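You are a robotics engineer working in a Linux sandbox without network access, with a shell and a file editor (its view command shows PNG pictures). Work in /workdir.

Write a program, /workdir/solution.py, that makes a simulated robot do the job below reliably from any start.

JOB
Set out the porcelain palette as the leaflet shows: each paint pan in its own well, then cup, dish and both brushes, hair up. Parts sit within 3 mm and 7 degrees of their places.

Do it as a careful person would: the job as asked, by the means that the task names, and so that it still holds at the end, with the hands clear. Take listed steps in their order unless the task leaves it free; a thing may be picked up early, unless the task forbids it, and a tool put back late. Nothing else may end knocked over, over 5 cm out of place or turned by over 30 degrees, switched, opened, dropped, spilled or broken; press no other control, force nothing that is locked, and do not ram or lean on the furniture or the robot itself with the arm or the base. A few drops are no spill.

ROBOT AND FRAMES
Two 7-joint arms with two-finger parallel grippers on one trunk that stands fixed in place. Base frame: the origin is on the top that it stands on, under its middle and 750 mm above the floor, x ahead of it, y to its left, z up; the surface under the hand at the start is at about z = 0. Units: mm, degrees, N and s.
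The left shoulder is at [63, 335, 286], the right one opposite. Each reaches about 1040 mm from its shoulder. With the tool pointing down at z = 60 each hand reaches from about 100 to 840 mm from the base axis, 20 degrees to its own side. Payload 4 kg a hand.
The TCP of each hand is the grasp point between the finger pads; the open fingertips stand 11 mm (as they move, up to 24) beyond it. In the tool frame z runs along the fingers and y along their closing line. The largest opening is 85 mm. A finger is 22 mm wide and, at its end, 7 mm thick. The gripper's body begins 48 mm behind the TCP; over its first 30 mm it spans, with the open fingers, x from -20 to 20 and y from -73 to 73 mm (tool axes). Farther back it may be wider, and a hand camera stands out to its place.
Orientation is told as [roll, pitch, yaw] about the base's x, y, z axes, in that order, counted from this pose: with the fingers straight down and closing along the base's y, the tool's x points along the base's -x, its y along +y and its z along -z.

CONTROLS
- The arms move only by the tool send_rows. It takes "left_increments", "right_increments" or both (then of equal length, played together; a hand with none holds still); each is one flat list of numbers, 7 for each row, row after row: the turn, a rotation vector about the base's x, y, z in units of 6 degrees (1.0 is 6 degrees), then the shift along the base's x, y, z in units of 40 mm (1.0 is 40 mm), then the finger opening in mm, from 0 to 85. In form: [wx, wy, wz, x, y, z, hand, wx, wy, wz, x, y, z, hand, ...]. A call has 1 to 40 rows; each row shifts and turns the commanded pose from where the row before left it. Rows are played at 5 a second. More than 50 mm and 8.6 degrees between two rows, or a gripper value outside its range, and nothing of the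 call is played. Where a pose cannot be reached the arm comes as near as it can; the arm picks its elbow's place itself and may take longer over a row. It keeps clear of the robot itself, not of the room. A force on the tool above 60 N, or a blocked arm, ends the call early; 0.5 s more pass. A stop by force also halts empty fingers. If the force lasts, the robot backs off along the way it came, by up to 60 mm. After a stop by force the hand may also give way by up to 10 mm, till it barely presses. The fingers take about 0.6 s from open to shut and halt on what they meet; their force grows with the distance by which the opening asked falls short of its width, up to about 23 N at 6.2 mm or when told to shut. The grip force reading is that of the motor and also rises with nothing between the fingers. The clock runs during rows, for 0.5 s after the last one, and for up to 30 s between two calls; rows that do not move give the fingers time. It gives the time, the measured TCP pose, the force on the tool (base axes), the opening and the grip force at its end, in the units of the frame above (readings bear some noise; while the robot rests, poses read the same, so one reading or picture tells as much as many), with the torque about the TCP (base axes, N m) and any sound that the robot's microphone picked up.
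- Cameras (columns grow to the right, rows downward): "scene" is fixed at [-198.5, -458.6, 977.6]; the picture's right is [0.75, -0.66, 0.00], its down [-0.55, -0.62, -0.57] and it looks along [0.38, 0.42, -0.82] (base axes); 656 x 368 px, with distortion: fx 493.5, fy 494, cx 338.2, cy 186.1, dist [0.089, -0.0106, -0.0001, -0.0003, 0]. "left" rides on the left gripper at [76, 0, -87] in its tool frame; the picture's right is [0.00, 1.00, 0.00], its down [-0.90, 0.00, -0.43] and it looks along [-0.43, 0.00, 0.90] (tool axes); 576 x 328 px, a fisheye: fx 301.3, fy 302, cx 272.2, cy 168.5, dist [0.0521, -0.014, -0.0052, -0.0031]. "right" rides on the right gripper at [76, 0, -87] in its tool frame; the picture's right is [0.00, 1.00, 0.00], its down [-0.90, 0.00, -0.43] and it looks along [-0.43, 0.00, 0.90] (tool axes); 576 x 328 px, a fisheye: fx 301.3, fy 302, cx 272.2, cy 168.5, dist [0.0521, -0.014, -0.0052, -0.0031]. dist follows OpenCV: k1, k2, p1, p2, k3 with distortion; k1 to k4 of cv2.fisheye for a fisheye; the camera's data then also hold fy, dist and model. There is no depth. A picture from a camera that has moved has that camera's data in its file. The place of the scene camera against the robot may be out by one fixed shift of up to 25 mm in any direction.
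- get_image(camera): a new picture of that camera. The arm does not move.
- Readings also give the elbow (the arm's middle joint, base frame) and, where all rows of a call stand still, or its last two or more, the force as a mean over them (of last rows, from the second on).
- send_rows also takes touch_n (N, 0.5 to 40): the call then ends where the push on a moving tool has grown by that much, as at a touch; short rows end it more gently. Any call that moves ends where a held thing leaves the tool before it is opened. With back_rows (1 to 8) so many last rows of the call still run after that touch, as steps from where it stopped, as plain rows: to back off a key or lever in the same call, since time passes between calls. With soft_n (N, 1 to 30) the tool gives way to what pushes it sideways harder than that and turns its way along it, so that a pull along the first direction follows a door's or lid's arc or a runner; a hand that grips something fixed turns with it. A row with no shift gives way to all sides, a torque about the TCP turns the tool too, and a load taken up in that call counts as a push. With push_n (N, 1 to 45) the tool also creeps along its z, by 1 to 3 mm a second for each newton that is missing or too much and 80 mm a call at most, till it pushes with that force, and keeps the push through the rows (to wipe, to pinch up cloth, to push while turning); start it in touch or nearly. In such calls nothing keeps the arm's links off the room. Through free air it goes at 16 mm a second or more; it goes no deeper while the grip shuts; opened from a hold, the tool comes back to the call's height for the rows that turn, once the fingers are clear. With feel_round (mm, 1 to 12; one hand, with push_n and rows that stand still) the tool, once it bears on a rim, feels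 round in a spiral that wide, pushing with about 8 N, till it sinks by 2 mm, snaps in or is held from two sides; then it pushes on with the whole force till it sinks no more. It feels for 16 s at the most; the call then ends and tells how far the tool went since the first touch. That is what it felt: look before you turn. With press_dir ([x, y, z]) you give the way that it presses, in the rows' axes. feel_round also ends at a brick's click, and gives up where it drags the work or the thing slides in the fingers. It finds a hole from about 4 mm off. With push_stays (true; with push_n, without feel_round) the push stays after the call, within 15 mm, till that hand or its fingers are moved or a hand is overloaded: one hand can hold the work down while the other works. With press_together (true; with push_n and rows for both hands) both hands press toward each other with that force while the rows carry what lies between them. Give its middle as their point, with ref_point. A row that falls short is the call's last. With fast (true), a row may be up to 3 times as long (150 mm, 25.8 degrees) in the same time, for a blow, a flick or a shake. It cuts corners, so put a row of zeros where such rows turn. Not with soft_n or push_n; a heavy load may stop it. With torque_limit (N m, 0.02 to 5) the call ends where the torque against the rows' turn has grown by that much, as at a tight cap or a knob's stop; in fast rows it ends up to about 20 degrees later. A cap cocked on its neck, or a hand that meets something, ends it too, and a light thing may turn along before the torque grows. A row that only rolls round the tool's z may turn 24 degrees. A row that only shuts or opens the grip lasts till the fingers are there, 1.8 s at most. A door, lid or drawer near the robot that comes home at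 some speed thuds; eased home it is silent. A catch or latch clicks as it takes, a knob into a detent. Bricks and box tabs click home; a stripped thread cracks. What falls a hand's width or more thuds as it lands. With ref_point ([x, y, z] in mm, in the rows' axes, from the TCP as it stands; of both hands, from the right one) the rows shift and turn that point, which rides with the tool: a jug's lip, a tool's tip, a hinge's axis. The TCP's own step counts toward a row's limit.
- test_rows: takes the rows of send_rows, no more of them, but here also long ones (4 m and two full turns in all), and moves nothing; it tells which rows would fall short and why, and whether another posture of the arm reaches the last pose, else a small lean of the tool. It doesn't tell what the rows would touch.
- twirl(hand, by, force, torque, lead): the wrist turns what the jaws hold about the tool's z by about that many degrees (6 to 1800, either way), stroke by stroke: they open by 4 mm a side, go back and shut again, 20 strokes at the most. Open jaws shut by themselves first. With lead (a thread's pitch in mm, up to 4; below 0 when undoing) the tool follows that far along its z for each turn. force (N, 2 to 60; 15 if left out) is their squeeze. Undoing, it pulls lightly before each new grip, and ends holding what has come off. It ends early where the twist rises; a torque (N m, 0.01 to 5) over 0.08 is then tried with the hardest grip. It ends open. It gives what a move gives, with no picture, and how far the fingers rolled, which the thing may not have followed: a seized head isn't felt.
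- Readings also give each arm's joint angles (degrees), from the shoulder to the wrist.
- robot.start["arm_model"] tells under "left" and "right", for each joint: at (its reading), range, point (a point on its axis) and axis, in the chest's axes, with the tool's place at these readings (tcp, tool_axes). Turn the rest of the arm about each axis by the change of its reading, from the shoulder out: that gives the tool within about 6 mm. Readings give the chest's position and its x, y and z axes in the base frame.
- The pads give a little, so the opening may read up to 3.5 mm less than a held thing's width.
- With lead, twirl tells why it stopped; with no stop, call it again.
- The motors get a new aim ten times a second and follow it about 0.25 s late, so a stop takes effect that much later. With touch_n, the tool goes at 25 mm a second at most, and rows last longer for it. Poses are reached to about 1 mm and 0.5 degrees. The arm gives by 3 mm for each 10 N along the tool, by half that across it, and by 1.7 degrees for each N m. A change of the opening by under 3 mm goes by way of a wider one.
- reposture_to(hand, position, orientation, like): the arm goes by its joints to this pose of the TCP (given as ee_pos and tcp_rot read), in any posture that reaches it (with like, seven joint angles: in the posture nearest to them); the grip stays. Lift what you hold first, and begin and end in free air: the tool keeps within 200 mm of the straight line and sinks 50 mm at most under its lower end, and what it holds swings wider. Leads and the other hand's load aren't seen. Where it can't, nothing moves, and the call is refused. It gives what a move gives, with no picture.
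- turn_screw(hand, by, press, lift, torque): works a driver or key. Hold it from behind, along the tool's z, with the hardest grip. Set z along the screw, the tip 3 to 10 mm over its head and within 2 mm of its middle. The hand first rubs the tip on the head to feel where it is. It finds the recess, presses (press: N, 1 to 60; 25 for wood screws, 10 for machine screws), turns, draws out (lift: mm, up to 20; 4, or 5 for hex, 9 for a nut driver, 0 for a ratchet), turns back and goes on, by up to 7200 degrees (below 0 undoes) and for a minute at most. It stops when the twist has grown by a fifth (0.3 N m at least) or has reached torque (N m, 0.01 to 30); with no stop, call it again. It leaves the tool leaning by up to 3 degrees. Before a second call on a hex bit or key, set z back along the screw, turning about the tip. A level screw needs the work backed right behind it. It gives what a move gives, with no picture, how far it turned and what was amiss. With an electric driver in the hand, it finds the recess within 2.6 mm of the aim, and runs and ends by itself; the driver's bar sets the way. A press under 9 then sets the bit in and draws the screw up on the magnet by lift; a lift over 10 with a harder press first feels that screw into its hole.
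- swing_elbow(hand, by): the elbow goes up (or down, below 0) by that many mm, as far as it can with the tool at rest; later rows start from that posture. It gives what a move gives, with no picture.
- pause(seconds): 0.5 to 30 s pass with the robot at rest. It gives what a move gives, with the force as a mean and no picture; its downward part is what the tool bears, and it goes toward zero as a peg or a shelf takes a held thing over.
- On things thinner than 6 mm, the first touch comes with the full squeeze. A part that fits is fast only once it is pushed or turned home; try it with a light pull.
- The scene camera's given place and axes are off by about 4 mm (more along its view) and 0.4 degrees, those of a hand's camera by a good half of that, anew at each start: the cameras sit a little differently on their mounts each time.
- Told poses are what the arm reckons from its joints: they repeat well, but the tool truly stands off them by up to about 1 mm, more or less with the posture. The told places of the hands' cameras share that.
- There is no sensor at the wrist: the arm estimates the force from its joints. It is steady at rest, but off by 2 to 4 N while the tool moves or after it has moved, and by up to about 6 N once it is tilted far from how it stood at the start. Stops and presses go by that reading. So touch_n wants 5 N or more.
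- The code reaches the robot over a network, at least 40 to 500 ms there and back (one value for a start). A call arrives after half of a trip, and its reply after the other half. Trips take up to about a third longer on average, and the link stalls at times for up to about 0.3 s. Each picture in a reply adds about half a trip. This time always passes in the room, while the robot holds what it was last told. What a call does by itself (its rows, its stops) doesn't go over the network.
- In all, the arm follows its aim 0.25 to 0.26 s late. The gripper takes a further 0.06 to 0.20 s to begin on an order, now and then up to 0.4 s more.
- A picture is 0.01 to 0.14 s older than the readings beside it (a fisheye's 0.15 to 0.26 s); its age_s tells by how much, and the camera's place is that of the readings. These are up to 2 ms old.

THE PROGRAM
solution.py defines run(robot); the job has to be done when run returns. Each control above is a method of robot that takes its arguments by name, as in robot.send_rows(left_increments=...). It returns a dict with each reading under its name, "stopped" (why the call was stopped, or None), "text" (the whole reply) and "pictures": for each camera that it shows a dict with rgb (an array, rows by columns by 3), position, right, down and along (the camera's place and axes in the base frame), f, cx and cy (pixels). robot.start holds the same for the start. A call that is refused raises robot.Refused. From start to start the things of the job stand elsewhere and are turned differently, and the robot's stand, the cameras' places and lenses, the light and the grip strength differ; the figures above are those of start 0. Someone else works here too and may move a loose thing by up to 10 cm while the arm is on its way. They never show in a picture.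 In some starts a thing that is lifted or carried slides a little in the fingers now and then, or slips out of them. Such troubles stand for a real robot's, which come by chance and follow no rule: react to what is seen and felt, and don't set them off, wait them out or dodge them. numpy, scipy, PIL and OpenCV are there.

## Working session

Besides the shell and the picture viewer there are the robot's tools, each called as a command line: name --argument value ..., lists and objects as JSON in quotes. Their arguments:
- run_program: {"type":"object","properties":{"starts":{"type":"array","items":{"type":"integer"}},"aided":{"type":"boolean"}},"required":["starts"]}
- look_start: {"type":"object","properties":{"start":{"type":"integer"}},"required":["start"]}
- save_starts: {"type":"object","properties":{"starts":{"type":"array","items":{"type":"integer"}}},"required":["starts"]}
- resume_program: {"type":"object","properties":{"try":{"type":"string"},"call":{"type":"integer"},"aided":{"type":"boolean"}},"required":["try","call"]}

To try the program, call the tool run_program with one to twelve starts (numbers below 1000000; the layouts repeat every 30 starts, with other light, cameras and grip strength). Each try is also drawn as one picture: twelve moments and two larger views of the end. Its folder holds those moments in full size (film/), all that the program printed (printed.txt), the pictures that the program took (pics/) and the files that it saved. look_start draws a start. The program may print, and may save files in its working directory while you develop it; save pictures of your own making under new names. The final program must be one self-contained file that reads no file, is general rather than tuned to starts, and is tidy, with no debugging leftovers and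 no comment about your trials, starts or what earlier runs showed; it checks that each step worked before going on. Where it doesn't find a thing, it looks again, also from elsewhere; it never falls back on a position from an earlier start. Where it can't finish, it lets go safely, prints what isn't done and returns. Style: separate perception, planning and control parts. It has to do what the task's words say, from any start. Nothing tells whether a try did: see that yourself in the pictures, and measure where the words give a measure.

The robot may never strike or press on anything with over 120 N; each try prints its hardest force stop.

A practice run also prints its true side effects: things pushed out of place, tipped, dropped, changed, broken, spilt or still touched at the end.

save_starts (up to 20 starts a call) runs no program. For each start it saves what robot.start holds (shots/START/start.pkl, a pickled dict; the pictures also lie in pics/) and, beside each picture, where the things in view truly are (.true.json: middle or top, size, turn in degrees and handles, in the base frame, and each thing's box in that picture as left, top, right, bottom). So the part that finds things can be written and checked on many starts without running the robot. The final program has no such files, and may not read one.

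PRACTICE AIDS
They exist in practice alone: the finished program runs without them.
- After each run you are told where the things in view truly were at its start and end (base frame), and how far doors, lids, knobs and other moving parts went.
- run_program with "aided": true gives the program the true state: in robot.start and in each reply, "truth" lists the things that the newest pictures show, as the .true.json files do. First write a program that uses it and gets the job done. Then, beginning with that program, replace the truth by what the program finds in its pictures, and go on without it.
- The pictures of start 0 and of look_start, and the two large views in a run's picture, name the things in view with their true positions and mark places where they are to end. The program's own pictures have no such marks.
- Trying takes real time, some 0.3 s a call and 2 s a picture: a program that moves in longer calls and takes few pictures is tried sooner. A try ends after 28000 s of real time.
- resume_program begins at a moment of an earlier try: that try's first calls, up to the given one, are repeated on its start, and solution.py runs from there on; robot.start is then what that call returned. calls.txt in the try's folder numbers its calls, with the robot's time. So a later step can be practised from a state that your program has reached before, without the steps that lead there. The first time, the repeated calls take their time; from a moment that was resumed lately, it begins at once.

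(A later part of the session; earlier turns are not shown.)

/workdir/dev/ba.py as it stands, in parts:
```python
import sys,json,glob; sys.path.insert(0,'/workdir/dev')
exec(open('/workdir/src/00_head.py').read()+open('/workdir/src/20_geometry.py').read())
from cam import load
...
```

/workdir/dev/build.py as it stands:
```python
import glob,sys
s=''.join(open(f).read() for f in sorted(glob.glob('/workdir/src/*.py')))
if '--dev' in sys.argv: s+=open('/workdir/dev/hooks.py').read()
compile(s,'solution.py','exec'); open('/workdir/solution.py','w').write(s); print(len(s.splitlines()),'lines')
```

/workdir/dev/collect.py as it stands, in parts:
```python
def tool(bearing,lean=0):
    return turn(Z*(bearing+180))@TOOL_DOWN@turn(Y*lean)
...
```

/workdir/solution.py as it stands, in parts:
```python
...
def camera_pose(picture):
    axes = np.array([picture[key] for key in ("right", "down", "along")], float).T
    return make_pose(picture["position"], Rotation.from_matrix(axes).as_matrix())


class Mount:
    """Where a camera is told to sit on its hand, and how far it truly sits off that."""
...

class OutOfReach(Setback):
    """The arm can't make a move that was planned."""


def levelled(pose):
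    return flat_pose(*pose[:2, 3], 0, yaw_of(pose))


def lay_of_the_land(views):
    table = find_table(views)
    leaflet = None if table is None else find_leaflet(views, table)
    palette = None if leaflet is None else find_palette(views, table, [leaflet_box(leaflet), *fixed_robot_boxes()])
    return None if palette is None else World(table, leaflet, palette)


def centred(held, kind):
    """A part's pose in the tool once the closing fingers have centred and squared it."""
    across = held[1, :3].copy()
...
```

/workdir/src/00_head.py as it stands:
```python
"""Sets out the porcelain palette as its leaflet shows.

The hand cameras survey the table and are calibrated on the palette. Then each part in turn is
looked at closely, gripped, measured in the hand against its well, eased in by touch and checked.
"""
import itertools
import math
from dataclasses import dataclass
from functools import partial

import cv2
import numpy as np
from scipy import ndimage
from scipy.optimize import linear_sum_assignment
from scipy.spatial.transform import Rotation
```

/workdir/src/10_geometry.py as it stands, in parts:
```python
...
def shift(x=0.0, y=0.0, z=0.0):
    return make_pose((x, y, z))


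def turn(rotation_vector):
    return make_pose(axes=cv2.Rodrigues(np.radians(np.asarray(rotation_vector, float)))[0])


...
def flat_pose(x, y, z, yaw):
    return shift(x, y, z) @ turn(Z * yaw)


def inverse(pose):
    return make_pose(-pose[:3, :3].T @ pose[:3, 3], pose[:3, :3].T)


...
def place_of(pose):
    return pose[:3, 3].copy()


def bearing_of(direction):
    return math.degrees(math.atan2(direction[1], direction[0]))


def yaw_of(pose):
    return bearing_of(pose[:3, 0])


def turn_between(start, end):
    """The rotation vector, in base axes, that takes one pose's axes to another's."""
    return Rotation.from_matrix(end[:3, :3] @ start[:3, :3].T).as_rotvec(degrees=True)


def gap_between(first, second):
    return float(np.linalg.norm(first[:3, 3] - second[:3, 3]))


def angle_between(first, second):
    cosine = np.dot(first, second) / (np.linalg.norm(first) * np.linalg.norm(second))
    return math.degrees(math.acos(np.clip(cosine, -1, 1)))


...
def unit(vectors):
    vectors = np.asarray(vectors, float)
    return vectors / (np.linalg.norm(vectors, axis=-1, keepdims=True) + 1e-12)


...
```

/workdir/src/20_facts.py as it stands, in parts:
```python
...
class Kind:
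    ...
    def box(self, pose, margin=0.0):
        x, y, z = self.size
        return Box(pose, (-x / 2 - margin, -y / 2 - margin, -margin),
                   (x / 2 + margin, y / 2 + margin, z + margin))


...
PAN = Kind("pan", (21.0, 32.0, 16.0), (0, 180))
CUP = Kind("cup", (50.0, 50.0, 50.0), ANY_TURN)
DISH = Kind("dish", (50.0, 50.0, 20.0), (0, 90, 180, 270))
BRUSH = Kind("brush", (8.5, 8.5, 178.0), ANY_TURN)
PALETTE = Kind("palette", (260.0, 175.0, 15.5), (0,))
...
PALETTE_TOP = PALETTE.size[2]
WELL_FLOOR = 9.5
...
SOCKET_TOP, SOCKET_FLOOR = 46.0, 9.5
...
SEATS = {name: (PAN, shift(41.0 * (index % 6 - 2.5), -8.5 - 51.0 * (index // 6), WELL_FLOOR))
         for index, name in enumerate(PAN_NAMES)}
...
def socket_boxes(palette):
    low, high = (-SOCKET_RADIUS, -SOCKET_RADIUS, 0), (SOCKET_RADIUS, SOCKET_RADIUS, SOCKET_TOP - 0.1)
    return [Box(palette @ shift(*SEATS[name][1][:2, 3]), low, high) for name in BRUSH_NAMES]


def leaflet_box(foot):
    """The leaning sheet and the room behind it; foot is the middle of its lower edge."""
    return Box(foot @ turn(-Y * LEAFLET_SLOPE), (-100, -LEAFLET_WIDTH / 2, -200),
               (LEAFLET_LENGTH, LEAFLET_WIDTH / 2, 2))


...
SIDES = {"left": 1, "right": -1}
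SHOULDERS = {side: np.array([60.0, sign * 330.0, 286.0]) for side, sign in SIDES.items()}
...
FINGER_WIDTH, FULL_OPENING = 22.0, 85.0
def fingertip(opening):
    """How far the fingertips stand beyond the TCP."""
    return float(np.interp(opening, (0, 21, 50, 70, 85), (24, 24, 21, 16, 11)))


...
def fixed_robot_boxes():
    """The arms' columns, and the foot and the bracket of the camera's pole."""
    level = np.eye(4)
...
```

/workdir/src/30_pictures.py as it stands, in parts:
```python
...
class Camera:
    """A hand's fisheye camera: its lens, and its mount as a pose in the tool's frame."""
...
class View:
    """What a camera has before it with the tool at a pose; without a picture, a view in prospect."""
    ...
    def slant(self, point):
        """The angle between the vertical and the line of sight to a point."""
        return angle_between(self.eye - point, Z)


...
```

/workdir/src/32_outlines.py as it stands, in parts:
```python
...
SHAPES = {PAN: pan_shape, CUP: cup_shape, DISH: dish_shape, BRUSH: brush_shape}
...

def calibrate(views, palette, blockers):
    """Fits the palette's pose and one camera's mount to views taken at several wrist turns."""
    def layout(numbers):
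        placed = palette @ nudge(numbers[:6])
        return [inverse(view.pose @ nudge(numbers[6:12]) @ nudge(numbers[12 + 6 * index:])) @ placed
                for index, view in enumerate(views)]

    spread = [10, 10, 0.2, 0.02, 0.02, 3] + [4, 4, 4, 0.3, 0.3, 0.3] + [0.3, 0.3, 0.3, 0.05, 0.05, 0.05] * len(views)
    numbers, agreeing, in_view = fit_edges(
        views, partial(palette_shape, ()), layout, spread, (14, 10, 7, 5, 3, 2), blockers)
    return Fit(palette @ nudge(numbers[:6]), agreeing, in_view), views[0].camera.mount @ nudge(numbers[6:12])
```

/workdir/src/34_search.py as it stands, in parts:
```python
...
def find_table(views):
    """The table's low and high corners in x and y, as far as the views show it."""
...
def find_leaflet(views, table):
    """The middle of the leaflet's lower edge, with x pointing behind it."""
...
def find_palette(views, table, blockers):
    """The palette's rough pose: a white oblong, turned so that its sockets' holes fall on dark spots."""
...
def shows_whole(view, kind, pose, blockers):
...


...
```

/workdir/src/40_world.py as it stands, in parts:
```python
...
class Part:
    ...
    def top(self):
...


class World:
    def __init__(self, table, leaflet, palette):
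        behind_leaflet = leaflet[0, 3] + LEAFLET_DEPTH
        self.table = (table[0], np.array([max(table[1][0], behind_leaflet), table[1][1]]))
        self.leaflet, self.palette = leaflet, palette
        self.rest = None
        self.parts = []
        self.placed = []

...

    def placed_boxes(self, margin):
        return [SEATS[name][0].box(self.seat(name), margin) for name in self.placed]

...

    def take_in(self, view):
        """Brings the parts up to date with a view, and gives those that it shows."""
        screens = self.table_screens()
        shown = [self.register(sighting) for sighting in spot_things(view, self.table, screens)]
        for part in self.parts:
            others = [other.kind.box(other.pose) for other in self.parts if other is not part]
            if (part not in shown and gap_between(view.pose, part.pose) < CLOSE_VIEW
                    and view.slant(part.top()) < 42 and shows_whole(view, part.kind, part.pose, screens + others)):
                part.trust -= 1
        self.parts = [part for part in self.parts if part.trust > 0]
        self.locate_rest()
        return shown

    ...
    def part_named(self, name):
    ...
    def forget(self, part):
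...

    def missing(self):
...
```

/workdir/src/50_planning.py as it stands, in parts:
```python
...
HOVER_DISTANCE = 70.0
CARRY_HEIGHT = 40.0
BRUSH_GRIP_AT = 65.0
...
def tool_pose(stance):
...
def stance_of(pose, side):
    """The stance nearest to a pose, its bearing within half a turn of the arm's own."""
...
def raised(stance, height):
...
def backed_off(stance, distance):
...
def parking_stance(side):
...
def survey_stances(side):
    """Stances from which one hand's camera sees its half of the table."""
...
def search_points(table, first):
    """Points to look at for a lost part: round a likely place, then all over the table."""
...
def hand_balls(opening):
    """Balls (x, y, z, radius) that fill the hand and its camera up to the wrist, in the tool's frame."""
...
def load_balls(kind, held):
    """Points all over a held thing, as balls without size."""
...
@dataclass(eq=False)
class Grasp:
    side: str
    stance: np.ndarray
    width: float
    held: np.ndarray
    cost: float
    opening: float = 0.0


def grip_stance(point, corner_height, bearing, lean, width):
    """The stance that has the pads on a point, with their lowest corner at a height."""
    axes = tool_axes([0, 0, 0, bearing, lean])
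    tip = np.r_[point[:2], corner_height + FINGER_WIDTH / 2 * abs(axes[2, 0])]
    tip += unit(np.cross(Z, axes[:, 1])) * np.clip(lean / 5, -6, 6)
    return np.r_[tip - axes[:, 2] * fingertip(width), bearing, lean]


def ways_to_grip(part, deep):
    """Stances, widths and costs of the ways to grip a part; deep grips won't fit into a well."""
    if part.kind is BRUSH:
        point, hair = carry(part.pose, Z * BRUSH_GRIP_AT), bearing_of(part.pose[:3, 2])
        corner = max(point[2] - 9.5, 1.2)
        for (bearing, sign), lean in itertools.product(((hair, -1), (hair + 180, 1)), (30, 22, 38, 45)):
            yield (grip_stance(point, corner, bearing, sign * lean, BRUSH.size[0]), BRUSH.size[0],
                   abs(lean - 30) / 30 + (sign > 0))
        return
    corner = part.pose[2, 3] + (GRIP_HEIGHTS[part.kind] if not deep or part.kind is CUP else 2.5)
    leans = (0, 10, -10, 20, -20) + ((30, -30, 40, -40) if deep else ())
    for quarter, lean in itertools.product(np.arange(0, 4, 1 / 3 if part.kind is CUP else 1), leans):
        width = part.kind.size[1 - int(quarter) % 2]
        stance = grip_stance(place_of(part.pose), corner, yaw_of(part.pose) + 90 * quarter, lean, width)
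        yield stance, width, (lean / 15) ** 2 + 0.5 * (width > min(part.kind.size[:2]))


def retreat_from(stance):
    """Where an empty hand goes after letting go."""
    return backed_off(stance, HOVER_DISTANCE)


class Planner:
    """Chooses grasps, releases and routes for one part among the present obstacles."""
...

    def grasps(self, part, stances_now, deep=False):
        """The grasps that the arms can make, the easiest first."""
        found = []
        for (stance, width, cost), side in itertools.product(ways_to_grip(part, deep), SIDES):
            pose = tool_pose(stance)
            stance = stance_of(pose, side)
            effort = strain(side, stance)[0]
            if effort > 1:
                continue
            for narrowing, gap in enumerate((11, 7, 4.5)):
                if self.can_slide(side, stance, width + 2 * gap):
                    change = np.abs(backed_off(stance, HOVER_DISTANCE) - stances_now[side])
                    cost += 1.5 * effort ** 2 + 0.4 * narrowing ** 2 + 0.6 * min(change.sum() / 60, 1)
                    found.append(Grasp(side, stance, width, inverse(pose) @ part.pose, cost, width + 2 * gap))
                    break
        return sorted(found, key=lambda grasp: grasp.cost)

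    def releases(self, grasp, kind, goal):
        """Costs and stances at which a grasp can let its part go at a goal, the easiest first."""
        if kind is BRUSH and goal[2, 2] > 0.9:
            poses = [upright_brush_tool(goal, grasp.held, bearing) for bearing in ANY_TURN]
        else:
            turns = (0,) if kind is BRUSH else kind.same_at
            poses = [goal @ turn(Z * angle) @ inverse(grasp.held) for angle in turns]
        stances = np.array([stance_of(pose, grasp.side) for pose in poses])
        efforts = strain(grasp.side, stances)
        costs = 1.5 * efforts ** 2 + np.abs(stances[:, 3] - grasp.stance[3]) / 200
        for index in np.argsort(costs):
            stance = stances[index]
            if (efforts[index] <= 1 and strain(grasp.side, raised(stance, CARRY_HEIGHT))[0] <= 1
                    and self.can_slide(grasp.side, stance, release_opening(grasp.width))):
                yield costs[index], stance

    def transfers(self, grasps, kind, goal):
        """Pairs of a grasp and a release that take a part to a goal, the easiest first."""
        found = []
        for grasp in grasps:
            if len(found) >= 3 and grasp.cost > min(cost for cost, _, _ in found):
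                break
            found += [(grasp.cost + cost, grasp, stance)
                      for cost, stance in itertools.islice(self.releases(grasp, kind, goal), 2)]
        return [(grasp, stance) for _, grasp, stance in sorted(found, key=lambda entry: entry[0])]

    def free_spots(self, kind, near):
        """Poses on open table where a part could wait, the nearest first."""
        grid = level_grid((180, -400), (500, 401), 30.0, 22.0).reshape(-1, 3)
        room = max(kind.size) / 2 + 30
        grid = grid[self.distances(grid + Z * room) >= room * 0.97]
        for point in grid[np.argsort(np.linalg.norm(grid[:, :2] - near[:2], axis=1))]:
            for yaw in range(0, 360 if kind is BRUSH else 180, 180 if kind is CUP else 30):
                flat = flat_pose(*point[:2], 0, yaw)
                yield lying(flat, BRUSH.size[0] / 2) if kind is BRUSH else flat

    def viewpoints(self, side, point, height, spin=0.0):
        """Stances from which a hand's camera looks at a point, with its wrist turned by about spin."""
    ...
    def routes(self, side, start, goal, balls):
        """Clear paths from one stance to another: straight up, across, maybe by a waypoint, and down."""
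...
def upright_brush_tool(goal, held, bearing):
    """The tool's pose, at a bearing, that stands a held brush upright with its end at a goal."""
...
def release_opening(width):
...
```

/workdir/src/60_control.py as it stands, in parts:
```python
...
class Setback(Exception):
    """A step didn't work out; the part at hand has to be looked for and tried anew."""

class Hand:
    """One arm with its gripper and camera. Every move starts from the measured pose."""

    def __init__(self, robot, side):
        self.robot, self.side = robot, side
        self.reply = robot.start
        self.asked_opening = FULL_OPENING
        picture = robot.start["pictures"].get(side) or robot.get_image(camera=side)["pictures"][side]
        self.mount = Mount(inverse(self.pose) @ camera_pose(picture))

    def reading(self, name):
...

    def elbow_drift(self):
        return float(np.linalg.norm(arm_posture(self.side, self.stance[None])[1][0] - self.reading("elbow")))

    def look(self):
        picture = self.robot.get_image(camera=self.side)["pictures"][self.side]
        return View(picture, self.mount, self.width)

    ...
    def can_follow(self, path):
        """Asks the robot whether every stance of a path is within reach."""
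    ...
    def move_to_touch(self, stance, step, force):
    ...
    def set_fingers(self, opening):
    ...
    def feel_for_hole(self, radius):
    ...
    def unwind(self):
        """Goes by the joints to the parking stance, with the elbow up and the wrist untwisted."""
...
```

```bash
cd /workdir && python3 - <<'E'
s=open('src/40_world.py').read()
a=s.index('    def placed_boxes'); b=s.index('    def take_in')
s=s[:a]+'''    def placed_boxes(self, margin, kinds=(PAN, CUP, DISH, BRUSH)):
        return [SEATS[name][0].box(self.seat(name), margin) for name in self.placed if SEATS[name][0] in kinds]

    def fixed_screens(self):
        return [leaflet_box(self.leaflet), *fixed_robot_boxes()]

    def screens(self):
        """What may stand between a camera and the palette."""
        return [*self.fixed_screens(), *socket_boxes(self.palette), *self.placed_boxes(2.0, (CUP, DISH, BRUSH))]

    def table_screens(self):
        """What may stand between a camera and the table top."""
        return [*self.screens(), PALETTE.box(self.palette @ shift(z=2)), *self.placed_boxes(2.0, (PAN,))]

    def sight_palette(self, view, blockers=()):
        """The palette's pose as a view shows it, or None if it isn't near where it was."""
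        shape, blockers = partial(palette_shape, self.placed), [*self.screens(), *blockers]
        near, far = (fit_pose(view, shape, self.palette, (off, off, 0.5, 0.08, 0.08, off / 3), reaches, blockers)
                     for off, reaches in ((1.2, (5, 3, 2)), (8.0, (16, 10, 5, 3, 2))))
        fit = far if far.agreeing > 1.15 * near.agreeing + 5 else near
        if fit.support < 0.5 and fit.in_view > 20:
            return None
        if fit.agreeing > 60:
            self.palette = levelled(fit.pose)
        return fit.pose

    def search_palette(self, views):
        """Looks for the palette anywhere in some views, and tells whether it was found."""
        guess = find_palette(views, self.table, self.fixed_screens())
        if guess is None:
            return False
        fits = [fit_pose(view, partial(palette_shape, self.placed), guess @ turn(Z * angle),
                         (8, 8, 0.3, 0.05, 0.05, 3), (12, 8, 5, 3, 2), self.fixed_screens())
                for view in views for angle in (0, 180)]
        fit = max(fits, key=lambda fit: fit.agreeing)
        if fit.support > 0.55:
            self.palette = levelled(fit.pose)
        return fit.support > 0.55

    def seating(self, view, name):
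        """Whether a view shows a part in its seat; None if it doesn't show enough of the seat."""
        kind, seat = SEATS[name]
        others = [SEATS[other][0].box(self.seat(other), 1.0) for other in self.placed if other != name]
        blockers = [*self.fixed_screens(), *socket_boxes(self.palette), PALETTE.box(self.palette), *others]
        palette = self.sight_palette(view, [kind.box(self.seat(name), 2.0)])
        if palette is None:
            return None
        seat = palette @ seat
        spread = (1.5, 1.5, 1.0, 2, 2, 0.01) if kind is BRUSH else (2, 2, 0.2, 0.2, 0.2, 3)
        fit = fit_pose(view, SHAPES[kind], seat, spread, (6, 4, 2), blockers)
        if fit.in_view < 22:
            return None
        return fit.support > 0.5 and gap_between(fit.pose, seat) < 2.2

'''+s[b:]
s=s.replace('''class World:''','''def lay_of_the_land(views):
    """The world that a survey shows, as yet without its loose parts; None if something is missing."""
    table = find_table(views)
    leaflet = None if table is None else find_leaflet(views, table)
    palette = None if leaflet is None else find_palette(views, table, [leaflet_box(leaflet), *fixed_robot_boxes()])
    return None if palette is None else World(table, leaflet, palette)


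class World:''')
open('src/40_world.py','w').write(s)

s=open('src/10_geometry.py').read()
s=s.replace('''def inverse(pose):''','''def levelled(pose):
    return flat_pose(*pose[:2, 3], 0, yaw_of(pose))


def inverse(pose):''')
open('src/10_geometry.py','w').write(s)

s=open('src/60_control.py').read()
s=s.replace('''        self.mount = Mount(inverse(self.pose) @ camera_pose(picture))
''','''        self.camera = Camera(picture, self.pose)
        self.load = None
''').replace("return View(picture, self.mount, self.width)",'return View(self.camera, self.pose, self.width, picture["rgb"])')
s=s.replace('''class Hand:''','''class OutOfReach(Setback):
    """The arm can't make a move that was planned."""


class Hand:''')
s=s.replace('''    def elbow_drift(self):''','''    def holds(self):
        return self.load is not None and self.width > self.load.width - 4.5

    def balls(self, opening=None):
        """The room that the hand takes up, with what it holds."""
        balls = hand_balls(max(self.width, opening or 0))
        return balls if self.load is None else np.r_[balls, load_balls(self.load.part.kind, self.load.held)]

    def elbow_drift(self):''')
open('src/60_control.py','w').write(s)

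s=open('src/50_planning.py').read()
s=s.replace('''class Grasp:
    side: str''','''class Grasp:
    """A hand on a part: its stance, the width between the pads, and the part's pose in the tool."""
    part: Part
    side: str''').replace("Grasp(side, stance,","Grasp(part, side, stance,")
s=s.replace('''def ways_to_grip(part, deep):
    """Stances, widths and costs of the ways to grip a part; deep grips won't fit into a well."""''','''def ways_to_grip(part, for_table):
    """Stances, widths and costs of the ways to grip a part, to seat it or to set it on the table."""''')
s=s.replace("corner = max(point[2] - 9.5, 1.2)","corner = max(point[2] - (3.0 if for_table else 9.5), 1.2)")
s=s.replace("if not deep or part.kind is CUP","if not for_table or part.kind is CUP").replace("if deep else ()","if for_table else ()")
s=s.replace("def grasps(self, part, stances_now, deep=False):","def grasps(self, part, stances_now, for_table=False):").replace("ways_to_grip(part, deep), SIDES","ways_to_grip(part, for_table), SIDES")
s=s.replace('''    def releases(self, grasp, kind, goal):
        """Costs and stances at which a grasp can let its part go at a goal, the easiest first."""
''','''    def releases(self, grasp, goal):
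        """Costs and stances at which a grasp can let its part go at a goal, the easiest first."""
        kind = grasp.part.kind
''').replace("def transfers(self, grasps, kind, goal):","def transfers(self, grasps, goal):").replace("self.releases(grasp, kind, goal)","self.releases(grasp, goal)")
s=s.replace('''    def free_spots(self''','''    def next_move(self, seat, stances_now, refused):
        """A grasp, a release and, if no hand can seat the part at once, a halt on the table; or None."""
        def grasps(for_table):
            return [grasp for grasp in self.grasps(self.part, stances_now, for_table)
                    if not any(grasp.is_like(other) for other in refused)]

        for grasp, release in self.transfers(grasps(False), seat):
            return grasp, release, None
        choice = grasps(True)[:6]
        for spot in itertools.islice(self.free_spots(self.part.kind, (self.part.pose + seat)[:3, 3] / 2), 300):
            for grasp, release in self.transfers(choice, spot)[:1]:
                if self.transfers(self.grasps(replace(self.part, pose=spot), stances_now), seat):
                    return grasp, release, spot
        return None

    def free_spots(self''')
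s=s.replace('''    opening: float = 0.0

''','''    opening: float

    @property
    def hover(self):
        return backed_off(self.stance, HOVER_DISTANCE)

    def is_like(self, other):
        return self.side == other.side and np.abs(self.stance - other.stance).max() < 6

    def stance_for(self, goal, now):
        """The stance near the present one that puts the part at a goal."""
        kind = self.part.kind
        if kind is BRUSH and goal[2, 2] > 0.9:
            return stance_of(upright_brush_tool(goal, self.held, now[3]), self.side)
        turns = {CUP: [yaw_of(inverse(goal) @ tool_pose(now) @ self.held)], BRUSH: [0]}.get(kind, kind.same_at)
        poses = [goal @ turn(Z * angle) @ inverse(self.held) for angle in turns]
        stance = min((stance_of(pose, self.side) for pose in poses), key=lambda stance: abs(stance[3] - now[3]))
        stance[:3] += place_of(goal) - place_of(tool_pose(stance) @ self.held)
        return stance


def centred(held, kind):
    """A part's pose in the tool once the closing fingers have centred and squared it."""
    across = held[1, :3] * (1, 1, 0) if kind in (BRUSH, CUP) else np.round(held[1, :3])
    now = held[:3, :3] @ unit(across)
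    grip = carry(held, Z * (BRUSH_GRIP_AT if kind is BRUSH else 0))
    square = turn(unit(np.cross(now, Y)) * angle_between(now, Y))
    return shift(grip[0], 0, grip[2]) @ square @ shift(*-grip) @ held

''')
s=s.replace('''def retreat_from(stance):
    """Where an empty hand goes after letting go."""
    return backed_off(stance, HOVER_DISTANCE)


''','')
open('src/50_planning.py','w').write(s)
s=open('src/00_head.py').read().replace("import dataclass\n","import dataclass, replace\n"); open('src/00_head.py','w').write(s)
s=open('src/32_outlines.py').read()
s=s.replace('''def calibrate(''','''def fit_held(view, kind, held, grip_depth, spread):
    """Refines the pose of a part between the pads; spread is in the tool's axes, about the grip."""
    return fit_pose(view, SHAPES[kind], view.tool @ held, spread, (8, 4, 2.5), pivot=view.tool @ shift(z=grip_depth))


def calibrate(''')
open('src/32_outlines.py','w').write(s)
E
cat > src/70_job.py <<'E'
# ----------------------------------------------------------------------------
# The job
# ----------------------------------------------------------------------------

TRIES_PER_PART = 7
CALIBRATION_VIEWS = ((235, -95), (175, -50), (175, 50), (235, 95))


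class Job:
    def __init__(self, robot):
        self.hands = {side: Hand(robot, side) for side in SIDES}
        self.world = None
        self.last_seen = {}

    def carry_out(self):
        self.get_ready()
        for name in SEATS:
            self.set_out(name)
        for hand in self.hands.values():
            self.park(hand)

    # Moving about

    def park(self, hand):
        if np.abs(hand.stance - parking_stance(hand.side)).max() > 5:
            self.travel(hand, parking_stance(hand.side))
        if hand.elbow_drift() > 90:
            hand.unwind()

    def call_up(self, side):
        """Gives one hand the table to itself."""
        for hand in self.hands.values():
            if hand.side != side or (hand.elbow_drift() > 200 and hand.load is None):
                self.park(hand)
        return self.hands[side]

    def travel(self, hand, goal, opening=None, then=()):
        """Takes a hand to a stance by a clear route, from which it can go on to further stances."""
        planner = Planner(self.world, hand.load and hand.load.part)
        for path in itertools.islice(planner.routes(hand.side, hand.stance, goal, hand.balls(opening)), 0, 12, 4):
            if hand.can_follow([*path, *then]):
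                stop = hand.move(path, opening, step=40.0 if hand.load is None else 30.0)
                self.check_load(hand)
                if stop or gap_between(hand.pose, tool_pose(goal)) > 5:
                    raise Setback(f"the {hand.side} hand was held up on its way: {stop}")
                return
        raise OutOfReach(f"the {hand.side} hand has no way there")

    def look_from(self, hand, stances):
        """A view from the first of some stances that a hand can get to, or None."""
        for stance in itertools.islice(stances, 4):
            try:
                self.travel(hand, stance, FULL_OPENING if hand.load is None else None)
                return hand.look()
            except OutOfReach:
                continue
        return None

    def look_at(self, side, point, height, spin=0.0):
        return self.look_from(self.call_up(side), Planner(self.world).viewpoints(side, point, height, spin))

    # Getting to know the table

    def get_ready(self):
        for hand in sorted(self.hands.values(), key=lambda hand: -SIDES[hand.side] * hand.stance[1]):
            above = np.r_[hand.stance[:2] - (20, 0), max(hand.stance[2], 380), hand.stance[3:]]
            hand.move([above, np.r_[400, SIDES[hand.side] * 320, 420, above[3:]]])
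            hand.unwind()
        views = self.survey(0.0)
        self.world = lay_of_the_land(views)
        if self.world is None:
            views += self.survey(60.0)
            self.world = lay_of_the_land(views)
        if self.world is None:
            raise Setback("the palette or the leaflet is nowhere to be seen")
        for side in reversed(SIDES):
            self.calibrate_camera(side)
        for view in views:
            self.world.take_in(view)
        for name in self.world.missing():
            self.locate(name)

    def survey(self, higher):
        views = []
        for hand in self.hands.values():
            for stance in survey_stances(hand.side):
                hand.move([raised(stance, higher)])
                views.append(hand.look())
            hand.move([parking_stance(hand.side)])
        return views

    def calibrate_camera(self, side):
        world = self.world
        for higher in (0, 50):
            views = [self.look_at(side, place_of(world.palette), height + higher, spin)
                     for height, spin in CALIBRATION_VIEWS]
            views = [view for view in views if view is not None]
            if len(views) < 2:
                continue
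            found = find_palette(views, world.table, world.fixed_screens())
            guesses = [guess @ turn(Z * angle) for guess in (world.palette, found) if guess is not None
                       for angle in (0, 180)]
            fit, mount = max((calibrate(views, guess, world.fixed_screens()) for guess in guesses),
                             key=lambda result: result[0].support)
            if fit.support > 0.5:
                world.palette, self.hands[side].camera.mount = levelled(fit.pose), mount
                return
        raise Setback(f"the {side} camera gets no clear view of the palette")

    def relocate_palette(self, hand):
        """Looks for the palette from above, after it has been moved."""
        hand.move([raised(hand.stance, 110)], step=25.0)
        self.check_load(hand)
        views = [hand.look()]
        for spin in (0, 70, -70, None):
            if self.world.search_palette(views):
                return
            view = None if spin is None else self.look_at(hand.side, place_of(self.world.palette), 330.0, spin)
            views += [view] * (view is not None)
        raise Setback("the palette is nowhere to be seen")

    def locate(self, name):
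        """The part of that name, looked for from many places if it isn't known; None if it is lost."""
        world = self.world
        points = search_points(world.table, self.last_seen.get(name))
        for point, spin in zip(points, itertools.cycle((0, 70, 0, -70))):
            if world.part_named(name) is not None:
                break
            view = self.look_at("left" if point[1] > 0 else "right", point, 300.0, spin)
            if view is not None:
                world.take_in(view)
        return world.part_named(name)

    def inspect(self, name, grasp):
        """Brings the hand that is to grip a part over it, and has a close look."""
        world, part, hand = self.world, grasp.part, self.call_up(grasp.side)

        def shows_part(stance, opening=FULL_OPENING):
            view = View(hand.camera, tool_pose(stance), opening)
            return view.slant(part.top()) < 45 and shows_whole(view, part.kind, part.pose, world.table_screens())

        if part.kind is not BRUSH and shows_part(grasp.hover, grasp.opening):
            self.travel(hand, grasp.hover, grasp.opening, then=[grasp.stance])
            view = hand.look()
        else:
            spin = np.clip(grasp.stance[3] - bearing_of(grasp.stance[:3] - SHOULDERS[hand.side]), -90, 90)
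            view = self.look_from(hand, filter(shows_part, Planner(world).viewpoints(hand.side, part.top(), 230.0, spin)))
        if view is None:
            raise OutOfReach(f"the {hand.side} hand gets no close view")
        if part not in world.take_in(view):
            world.forget(part)
            raise Setback("it isn't where it was seen")
        if world.part_named(name) is not part:
            raise Setback("close up, it has another colour")

    # Handling one part

    def set_out(self, name):
        """Brings one part into its seat, starting anew after each setback."""
        refused = []
        for _ in range(TRIES_PER_PART):
            try:
                part = self.locate(name)
                if part is None:
                    return
                self.last_seen[name] = place_of(part.pose)
                self.transfer(name, part, refused)
            except Setback as setback:
                print(f"{name}: {setback}")
                self.recover(name)
            if name in self.world.placed:
                return

    def transfer(self, name, part, refused):
        """Picks a part up and puts it into its seat, or else nearer to it."""
        inspected = False
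        while True:
            now = {side: hand.stance for side, hand in self.hands.items()}
            move = Planner(self.world, part).next_move(self.world.seat(name), now, refused)
            if move is None:
                raise Setback("no hand can take it to its place")
            grasp, release, halt = move
            try:
                if inspected:
                    hand = self.call_up(grasp.side)
                    if np.abs(grasp.hover - hand.stance).max() > 12:
                        self.travel(hand, grasp.hover, grasp.opening, then=[grasp.stance])
                    break
                self.inspect(name, grasp)
                inspected = True
            except OutOfReach:
                refused.append(grasp)
        self.pick_up(hand, grasp)
        try:
            self.carry(hand, release)
        except OutOfReach:
            refused.append(grasp)
            raise
        if halt is None:
            self.insert(hand, name)
        else:
            self.set_down(hand, release)

    def pick_up(self, hand, grasp):
        kind = grasp.part.kind
        if hand.move([backed_off(grasp.stance, 45)], grasp.opening, settle=0):
            raise Setback("something is in the way")
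        if hand.move_to_touch(grasp.stance, 5.0, 9) and gap_between(hand.pose, tool_pose(grasp.stance)) > 2.5:
            raise Setback("the fingers met something on their way down")
        hand.set_fingers(0.0)
        if not -4 < hand.width - grasp.width < 2:
            raise Setback(f"the fingers closed to {hand.width:.1f} mm")
        hand.load = grasp
        grasp.stance, grasp.held = hand.stance, centred(inverse(hand.pose) @ grasp.part.pose, kind)
        self.measure_load(hand, (2, 0.2, 0.2, 0.1, 0.1, 0.1))

    def measure_load(self, hand, spread):
        """Looks at what a hand holds, and gives the view."""
        view, load = hand.look(), hand.load
        fit = fit_held(view, load.part.kind, load.held, fingertip(load.width) - 5, spread)
        self.note("held", view, hand, fit)
        load.held = inverse(view.tool) @ fit.pose
        return view

    def check_load(self, hand):
        if hand.load is not None and not hand.holds():
            raise Setback("it slipped from the fingers")

    def carry(self, hand, release):
        lift = CARRY_HEIGHT + 20 * (hand.load.part.kind is BRUSH)
        stop = hand.move([raised(hand.stance, lift)], step=15.0, settle=0)
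        self.check_load(hand)
        if stop:
            raise Setback(f"it can't be lifted: {stop}")
        self.travel(hand, raised(release, lift - WELL_FLOOR), then=[release])

    def set_down(self, hand, release):
        load = hand.load
        hand.move([raised(release, 10)], step=15.0, settle=0)
        hand.move_to_touch(raised(release, -4), 1.5, 6)
        self.check_load(hand)
        pose = hand.pose @ load.held
        load.part.pose = pose if load.part.kind is BRUSH else levelled(pose)
        self.let_go(hand)

    def let_go(self, hand):
        hand.set_fingers(release_opening(hand.load.width))
        hand.load = None
        stance = hand.stance
        hand.move([backed_off(stance, 12), backed_off(stance, HOVER_DISTANCE)], step=20.0)

    def insert(self, hand, name):
        world, load = self.world, hand.load
        kind = load.part.kind
        depth = SOCKET_TOP - SOCKET_FLOOR if kind is BRUSH else PALETTE_TOP - WELL_FLOOR
        for _ in range(4):
            hand.move([raised(load.stance_for(world.seat(name), hand.stance), depth + 8)], step=15.0, settle=2)
            self.check_load(hand)
            view = self.measure_load(hand, (2, 0.3, 0.7, 0.1, 2, 0.1))
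            palette = world.sight_palette(view, [kind.box(view.tool @ load.held, 2)])
            if palette is None:
                self.relocate_palette(hand)
                self.travel(hand, raised(load.stance_for(world.seat(name), hand.stance), depth + 25))
                continue
            target = load.stance_for(palette @ SEATS[name][1], hand.stance)
            if self.ease_in(hand, target, depth):
                break
            hand.move([raised(hand.stance, 8)], step=5.0, settle=0)
        else:
            raise Setback("it doesn't go into its seat")
        self.let_go(hand)
        world.forget(load.part)
        world.placed.append(name)
        view = hand.look()
        self.note("placed", view, name, world.seating(view, name))

    def ease_in(self, hand, target, depth):
        """Lowers a part into a well, feeling for it if the part meets the rim; tells whether it is in."""
        hand.move([raised(target, depth + 7), raised(target, depth + 3)], step=5.0, settle=0)
        hand.move_to_touch(raised(target, -5), 2.0, 6)
        self.check_load(hand)
        self.note("touch", hand.stance - target)
        if hand.stance[2] - target[2] > depth / 2:
            hand.feel_for_hole(3.5)
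            self.check_load(hand)
            self.note("felt", hand.stance - target, hand.reply["stopped"])
        return hand.stance[2] - target[2] < depth / 2

    def note(self, *facts):
        pass

    def recover(self, name):
        """Puts back what a hand still holds, and gets the hands clear of the table."""
        for hand in self.hands.values():
            if hand.holds():
                try:
                    self.carry(hand, hand.load.stance)
                    self.set_down(hand, hand.load.stance)
                except Setback as setback:
                    print(f"{name}: {setback}")
            if hand.load is not None:
                self.last_seen[name] = place_of(hand.pose)
                self.world.forget(hand.load.part)
                hand.load = None
                self.note("lost", hand.look(), hand)
            if hand.stance[2] < 120:
                hand.set_fingers(max(hand.width + 9, 30.0) if hand.asked_opening == 0 else hand.asked_opening)
                hand.move([raised(hand.stance, 70)], step=20.0)


def run(robot):
    Job(robot).carry_out()
E
cat > dev/hooks.py <<'E'

# ---- dev hooks
import pickle as _pk, time as _time, traceback as _tb
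_LOG=[]; _STATE={'n':0,'t':0}; _F=[]
np.set_printoptions(suppress=True,precision=2,linewidth=220)
_print=print
def print(*a): _F.append(' '.join(str(x) for x in a))
def _six(a,b):
    d=inverse(a)@b; return np.r_[d[:3,3],Rotation.from_matrix(d[:3,:3]).as_rotvec(degrees=True)]
def _true(v,name):
    words=name.split()
    for t in v.truth or ():
        if all(w in t['name'] for w in words): return t
def _look2(self):
    r=self.robot.get_image(camera=self.side); _STATE['n']+=1
    v=View(self.camera,self.pose,self.width,r["pictures"][self.side]['rgb']); v.n=_STATE['n']; v.truth=r.get('truth'); v.side=self.side
    _LOG.append(('look',v.n,self.side,self.width,self.pose,self.camera.mount.copy(),v.truth,_STATE.get('name')))
    return v
Hand.look=_look2
_send=Hand.send
def _send2(self,rows,**o):
    s=_send(self,rows,**o); _STATE['t']=self.reply['time_s']
    if s and (('touch_n' not in o and 'push_n' not in o) or 'touch' not in s and 'sank' not in s): print('   STOP',self.side,_STATE['t'],s,self.stance,self.width)
    for k in self.reply:
        if 'sound' in k and self.reply[k]: print('   SOUND',_STATE['t'],self.reply[k])
    return s
Hand.send=_send2
_cf=Hand.can_follow
def _cf2(self,path):
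    ok=_cf(self,path)
    if not ok: print('   cannot follow',self.side,self.stance,np.array(path).round().tolist())
    return ok
Hand.can_follow=_cf2
_unw=Hand.unwind
def _unw2(self):
    print('   unwind',self.side,round(self.elbow_drift())); _unw(self)
Hand.unwind=_unw2
def _note(self,what,*f):
    if what=='held':
        v,hand,fit=f; load=hand.load; new=inverse(v.tool)@fit.pose; first=not hasattr(load,'seen'); load.seen=1; what='gripped' if first else 'over seat'
        t=_true(v,_STATE['name']); k=load.part.kind
        tr='' if t is None else ('true-est',carry(inverse(v.tool),t['centre'])-carry(new,Z*k.size[2]/2),'tilt',t['tilt'])
        print('  ',what,'pic',v.n,'w',hand.width,'d',(new-load.held)[:3,3],turn_between(load.held,new),fit.agreeing,fit.in_view,*tr)
        _LOG.append((what,v.n,k.name,load.held.copy(),new,self.world.palette.copy(),list(self.world.placed)))
    elif what=='placed':
        t=_true(f[0],f[1]); print('   placed pic',f[0].n,f[2],t and (carry(inverse(self.world.seat(f[1])),t['centre']),t['tilt']))
        _LOG.append((what,f[0].n,f[1],self.world.palette.copy(),list(self.world.placed)))
    elif what=='lost':
        print('   lost pic',f[0].n,f[1].stance,_true(f[0],_STATE['name']))
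    else: print('  ',what,*[x[:70] if isinstance(x,str) else x for x in f])
Job.note=_note
_pick=Job.pick_up
def _pick2(self,hand,grasp):
    print('   pick',hand.side,grasp.stance,grasp.opening,'pic',_STATE['n'],'drift',round(hand.elbow_drift())); _LOG.append(('pick',_STATE['n'],grasp.part.kind.name,grasp.part.pose.copy())); return _pick(self,hand,grasp)
Job.pick_up=_pick2
_so=Job.set_out
def _so2(self,name,*a):
    print(name,_STATE['t']); _STATE['name']=name; return _so(self,name,*a)
Job.set_out=_so2
_cc=Job.calibrate_camera
def _cc2(self,side):
    _cc(self,side); print('   cal',side,self.world.palette[:3,3],round(yaw_of(self.world.palette),2),self.hands[side].camera.mount[:3,3])
Job.calibrate_camera=_cc2
_fp=fit_pose; _LAST=[]
def fit_pose(*a,**k):
    f=_fp(*a,**k); _LAST.append(f); del _LAST[:-3]; return f
_sp=World.sight_palette
def _sp2(self,view,blockers=()):
    old=self.palette; p=_sp(self,view,blockers); a,b=_LAST[-2:]
    print('   pal',a.agreeing,a.in_view,b.agreeing,b.in_view,None if p is None else _six(old,p)); return p
World.sight_palette=_sp2
_se=World.seating
def _se2(self,view,name):
    r=_se(self,view,name); f=_LAST[-1]; print('   seating',name,r,f.agreeing,f.in_view,_six(self.seat(name),f.pose)); return r
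World.seating=_se2
_run=run
def run(robot):
    jobs=[]; init=Job.__init__
    def init2(self,r): init(self,r); jobs.append(self)
    Job.__init__=init2
    try: _run(robot)
    except BaseException: print(_tb.format_exc()); _print('CRASH')
    w=jobs[0].world
    _pk.dump((_LOG,w and (w.table,w.leaflet,w.palette)),open('log.pkl','wb')); print('END',_STATE['t'],w and len(w.placed),'cpu',round(_time.process_time()))
    open('log.txt','w').write('\n'.join(_F)+'\n')
E
sed -i 's/planner.transfers(\(.*\), *part.kind, */planner.transfers(\1, /' dev/t_plan.py; python3 dev/build.py --dev; cat dev/t_spot.py; cat dev/t_plan.py
```

```text
1847 lines
from lib import *
def one(d):
    st=int(d.split('start')[1]); th=truth(st)
    V=[view(f) for f in sorted(glob.glob(d+'/pics/*.png')) if '000_' not in f and 'scene' not in f]
    table,foot,pal=pickle.load(open(d+'/room.pkl','rb'))
    bl=[leaflet_box(foot)]+fixed_robot_boxes()+[PALETTE.box(pal@shift(z=2))]+socket_boxes(pal)
    out=[]; cnt={}; miss=[]; false=[]; err=[]; T=np.zeros(2)
    for v in V:
        t=time.time(); A=spot_things(v,table,bl); S=[s for s in A if s.kind is not BRUSH]; t1=time.time()
        B=[s for s in A if s.kind is BRUSH]; T+=(t1-t,time.time()-t1)
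        for b in B:
            cnt[b.name]=cnt.get(b.name,0)+1
            c=carry(b.pose,Z*89); yaw=np.degrees(np.arctan2(b.pose[1,2],b.pose[0,2])); t=th['red mop brush']; e=(c-t['centre'])@turn(Z*(t['yaw']+90))[:3,:3]
            e[1]-=50*(b.name=='black brush'); dy=wrap(yaw-t['yaw']-90)
            if np.abs(e).max()>9 or abs(dy)>3: false.append((v.path[-9:].strip('/')[:5],b.name,e.round(),round(dy)))
        for n,t in th.items():
            k=PAN if 'pan' in n else CUP if 'cup' in n else DISH if 'dish' in n else None
            if k is None: continue
            P=flat_pose(*t['centre'][:2],0,t['yaw']); m=[s for s in S if s.kind is k and gap_between(s.pose,P)<11]
            cnt.setdefault(n,0)
            if m:
                S.remove(m[0]) if False else S.__delitem__([id(s) for s in S].index(id(m[0]))); cnt[n]+=1
                err.append((gap_between(m[0].pose,P),0 if k is CUP else abs(wrap(yaw_of(m[0].pose)-t['yaw'],180 if k is PAN else 90)),m[0].strength))
            elif shows_whole(v,k,P,bl): miss.append((v.path[-9:].strip('/')[:5],n.split()[0]))
        false+=[(v.path[-9:].strip('/')[:5],s.kind.name,s.pose[:2,3].round(),round(float(s.strength),2)) for s in S]
    e=np.array(err)
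    return f"{st} t{T} least {[(n.split()[0],c) for n,c in cnt.items() if c<2]} brush {[cnt.get(n,0) for n in BRUSH_NAMES]} err {np.percentile(e[:,0],[50,100])} yaw {np.percentile(e[:,1],[50,95,100])} str {np.percentile(e[:,2],[0,5,50])}\n  miss {miss}\n  false {false}"
if __name__=='__main__':
    from multiprocessing import Pool
    cv2.setNumThreads(1)
    for r in Pool(2).map(one,sorted(glob.glob('/workdir/runs/006_start*'))): print(r.replace('array','').replace("'",''))
from lib import *
def world_of(st):
    th=truth(st); p=th['porcelain palette']
    try: table,foot,_=pickle.load(open(f'/workdir/runs/006_start{st}/room.pkl','rb'))
    except Exception:
        c=carry(flat_pose(*p['centre'][:2],0,p['yaw']),PALETTE_EDGES[:,0]); table=(np.array([0,min(t['centre'][1] for t in th.values())-130]),np.array([730,800])); foot=shift(max(c[:,0].max()+10,540),p['centre'][1]*0)
    W=World(table,foot,flat_pose(*p['centre'][:2],0,p['yaw'])); P={}
    for n,(k,_) in SEATS.items():
        if k is BRUSH:
            t=th.get('red mop brush'); f=flat_pose(*t['centre'][:2],0,t['yaw']+90)@shift(62.5-89,50*(n[0]=='b')); pose=lying(f,20)
        else:
            t=th.get({'cup':'water cup','dish':'mixing dish'}.get(n,n.replace(' pan',' paint pan')))
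            if t is None: continue
            pose=flat_pose(*t['centre'][:2],0,t['yaw'])
        P[n]=Part(k,pose,n,100,3,np.zeros(12)); W.parts.append(P[n])
    W.locate_rest(); return W,P
def one(st):
    try: W,P=world_of(st)
    except Exception as e: return f'{st} skip {e}'
    now={s:parking_stance(s) for s in SIDES}; out=[]; t0=time.time()
    for n,part in P.items():
        pl=Planner(W,part); G=pl.grasps(part,now); T=pl.transfers(G,part.kind,W.seat(n))
        if not T:
            D=pl.grasps(part,now,True); out.append(f'[{n} STAGE {len(G)} {len(D)} {part.pose[:2,3]}]')
        else:
            g,r=T[0]; up=lambda s,z:raised(s,z)
            b=np.r_[hand_balls(g.width),load_balls(part.kind,g.held)]
            ro=next(pl.routes(g.side,up(g.stance,40),up(r,31+15*(part.kind is BRUSH)),b),None)
            ap=next(Planner(W).routes(g.side,now[g.side],backed_off(g.stance,70),hand_balls(g.opening)),None)
            if ro is None or ap is None: out.append(f'[{n} NOROUTE {ro is None} {ap is None}]')
            if part.kind is BRUSH: out.append(f'{g.side[0]}{g.stance[4]:.0f}>{r[3]:.0f}/{strain(g.side,r)[0]:.1f}')
            elif abs(g.stance[4])>1: out.append(f'{g.side[0]}{g.stance[4]:.0f}')
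            now={s:parking_stance(s) for s in SIDES}; now[g.side]=retreat_from(r)
        W.forget(part); W.placed.append(n)
    return f'{st} {time.time()-t0:.0f}s '+' '.join(out)
if __name__=='__main__':
    from multiprocessing import Pool
    for r in Pool(2).map(one,range(30)): print(r)
```

```bash
cd /workdir && python3 dev/t_spot.py 2>&1 | grep -v "^  miss" | cut -c1-200
```

```text
0 t[5.11 0.  ] least [(black, 1), (red, 1)] brush [1, 1] err [4.05 8.39] yaw [0.76 3.14 4.36] str [0.51 0.57 0.76]
  false []
1 t[4.65 0.  ] least [(purple, 1), (water, 1)] brush [2, 5] err [3.16 9.43] yaw [0.88 3.56 7.81] str [0.52 0.54 0.74]
  false [(right, red brush, ([-4.,  9., -0.]), 0), (right, pan, ([371., 372.]), 0.45)]
10 t[5.68 0.  ] least [(water, 1)] brush [4, 4] err [3.55 8.29] yaw [0.52 2.09 2.55] str [0.5 0.6 0.8]
  false [(right, pan, ([187., 255.]), 0.47)]
11 t[5.04 0.  ] least [(water, 1)] brush [4, 3] err [2.84 6.11] yaw [0.7  4.42 8.52] str [0.52 0.58 0.75]
  false []
13 t[4.38 0.  ] least [(red, 1), (red, 1), (black, 1)] brush [1, 1] err [3.34 8.33] yaw [0.5  2.92 7.23] str [0.5  0.56 0.81]
  false []
14 t[4.61 0.  ] least [] brush [3, 5] err [4.18 7.72] yaw [0.56 5.49 8.9 ] str [0.47 0.55 0.79]
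  false [(right, black brush, ([13.,  5.,  0.]), 1)]
21 t[5.07 0.  ] least [] brush [2, 3] err [3.77 7.2 ] yaw [0.85 6.32 7.98] str [0.51 0.58 0.76]
  false []
24 t[5.46 0.  ] least [] brush [3, 3] err [3.16 9.01] yaw [0.61 2.84 4.87] str [0.48 0.65 0.81]
  false []
25 t[5. 0.] least [] brush [3, 3] err [3.13 7.55] yaw [0.85 2.41 3.6 ] str [0.47 0.59 0.74]
  false [(right, pan, ([238., 315.]), 0.49)]
29 t[5.12 0.  ] least [(water, 1)] brush [3, 4] err [3.01 7.43] yaw [0.6  3.76 6.25] str [0.46 0.56 0.76]
  false []
5 t[5.2 0. ] least [(red, 1)] brush [1, 2] err [2.67 7.84] yaw [0.72 2.41 8.22] str [0.48 0.57 0.82]
  false [(_left, pan, ([256.,  54.]), 0.56), (right, black brush, ([21., -2., -0.]), 0), (right, pan, ([238.,  39.]), 0.67)]
8 t[5.02 0.  ] least [] brush [3, 5] err [5.2  8.54] yaw [0.87 3.68 4.82] str [0.53 0.62 0.77]
  false []
```

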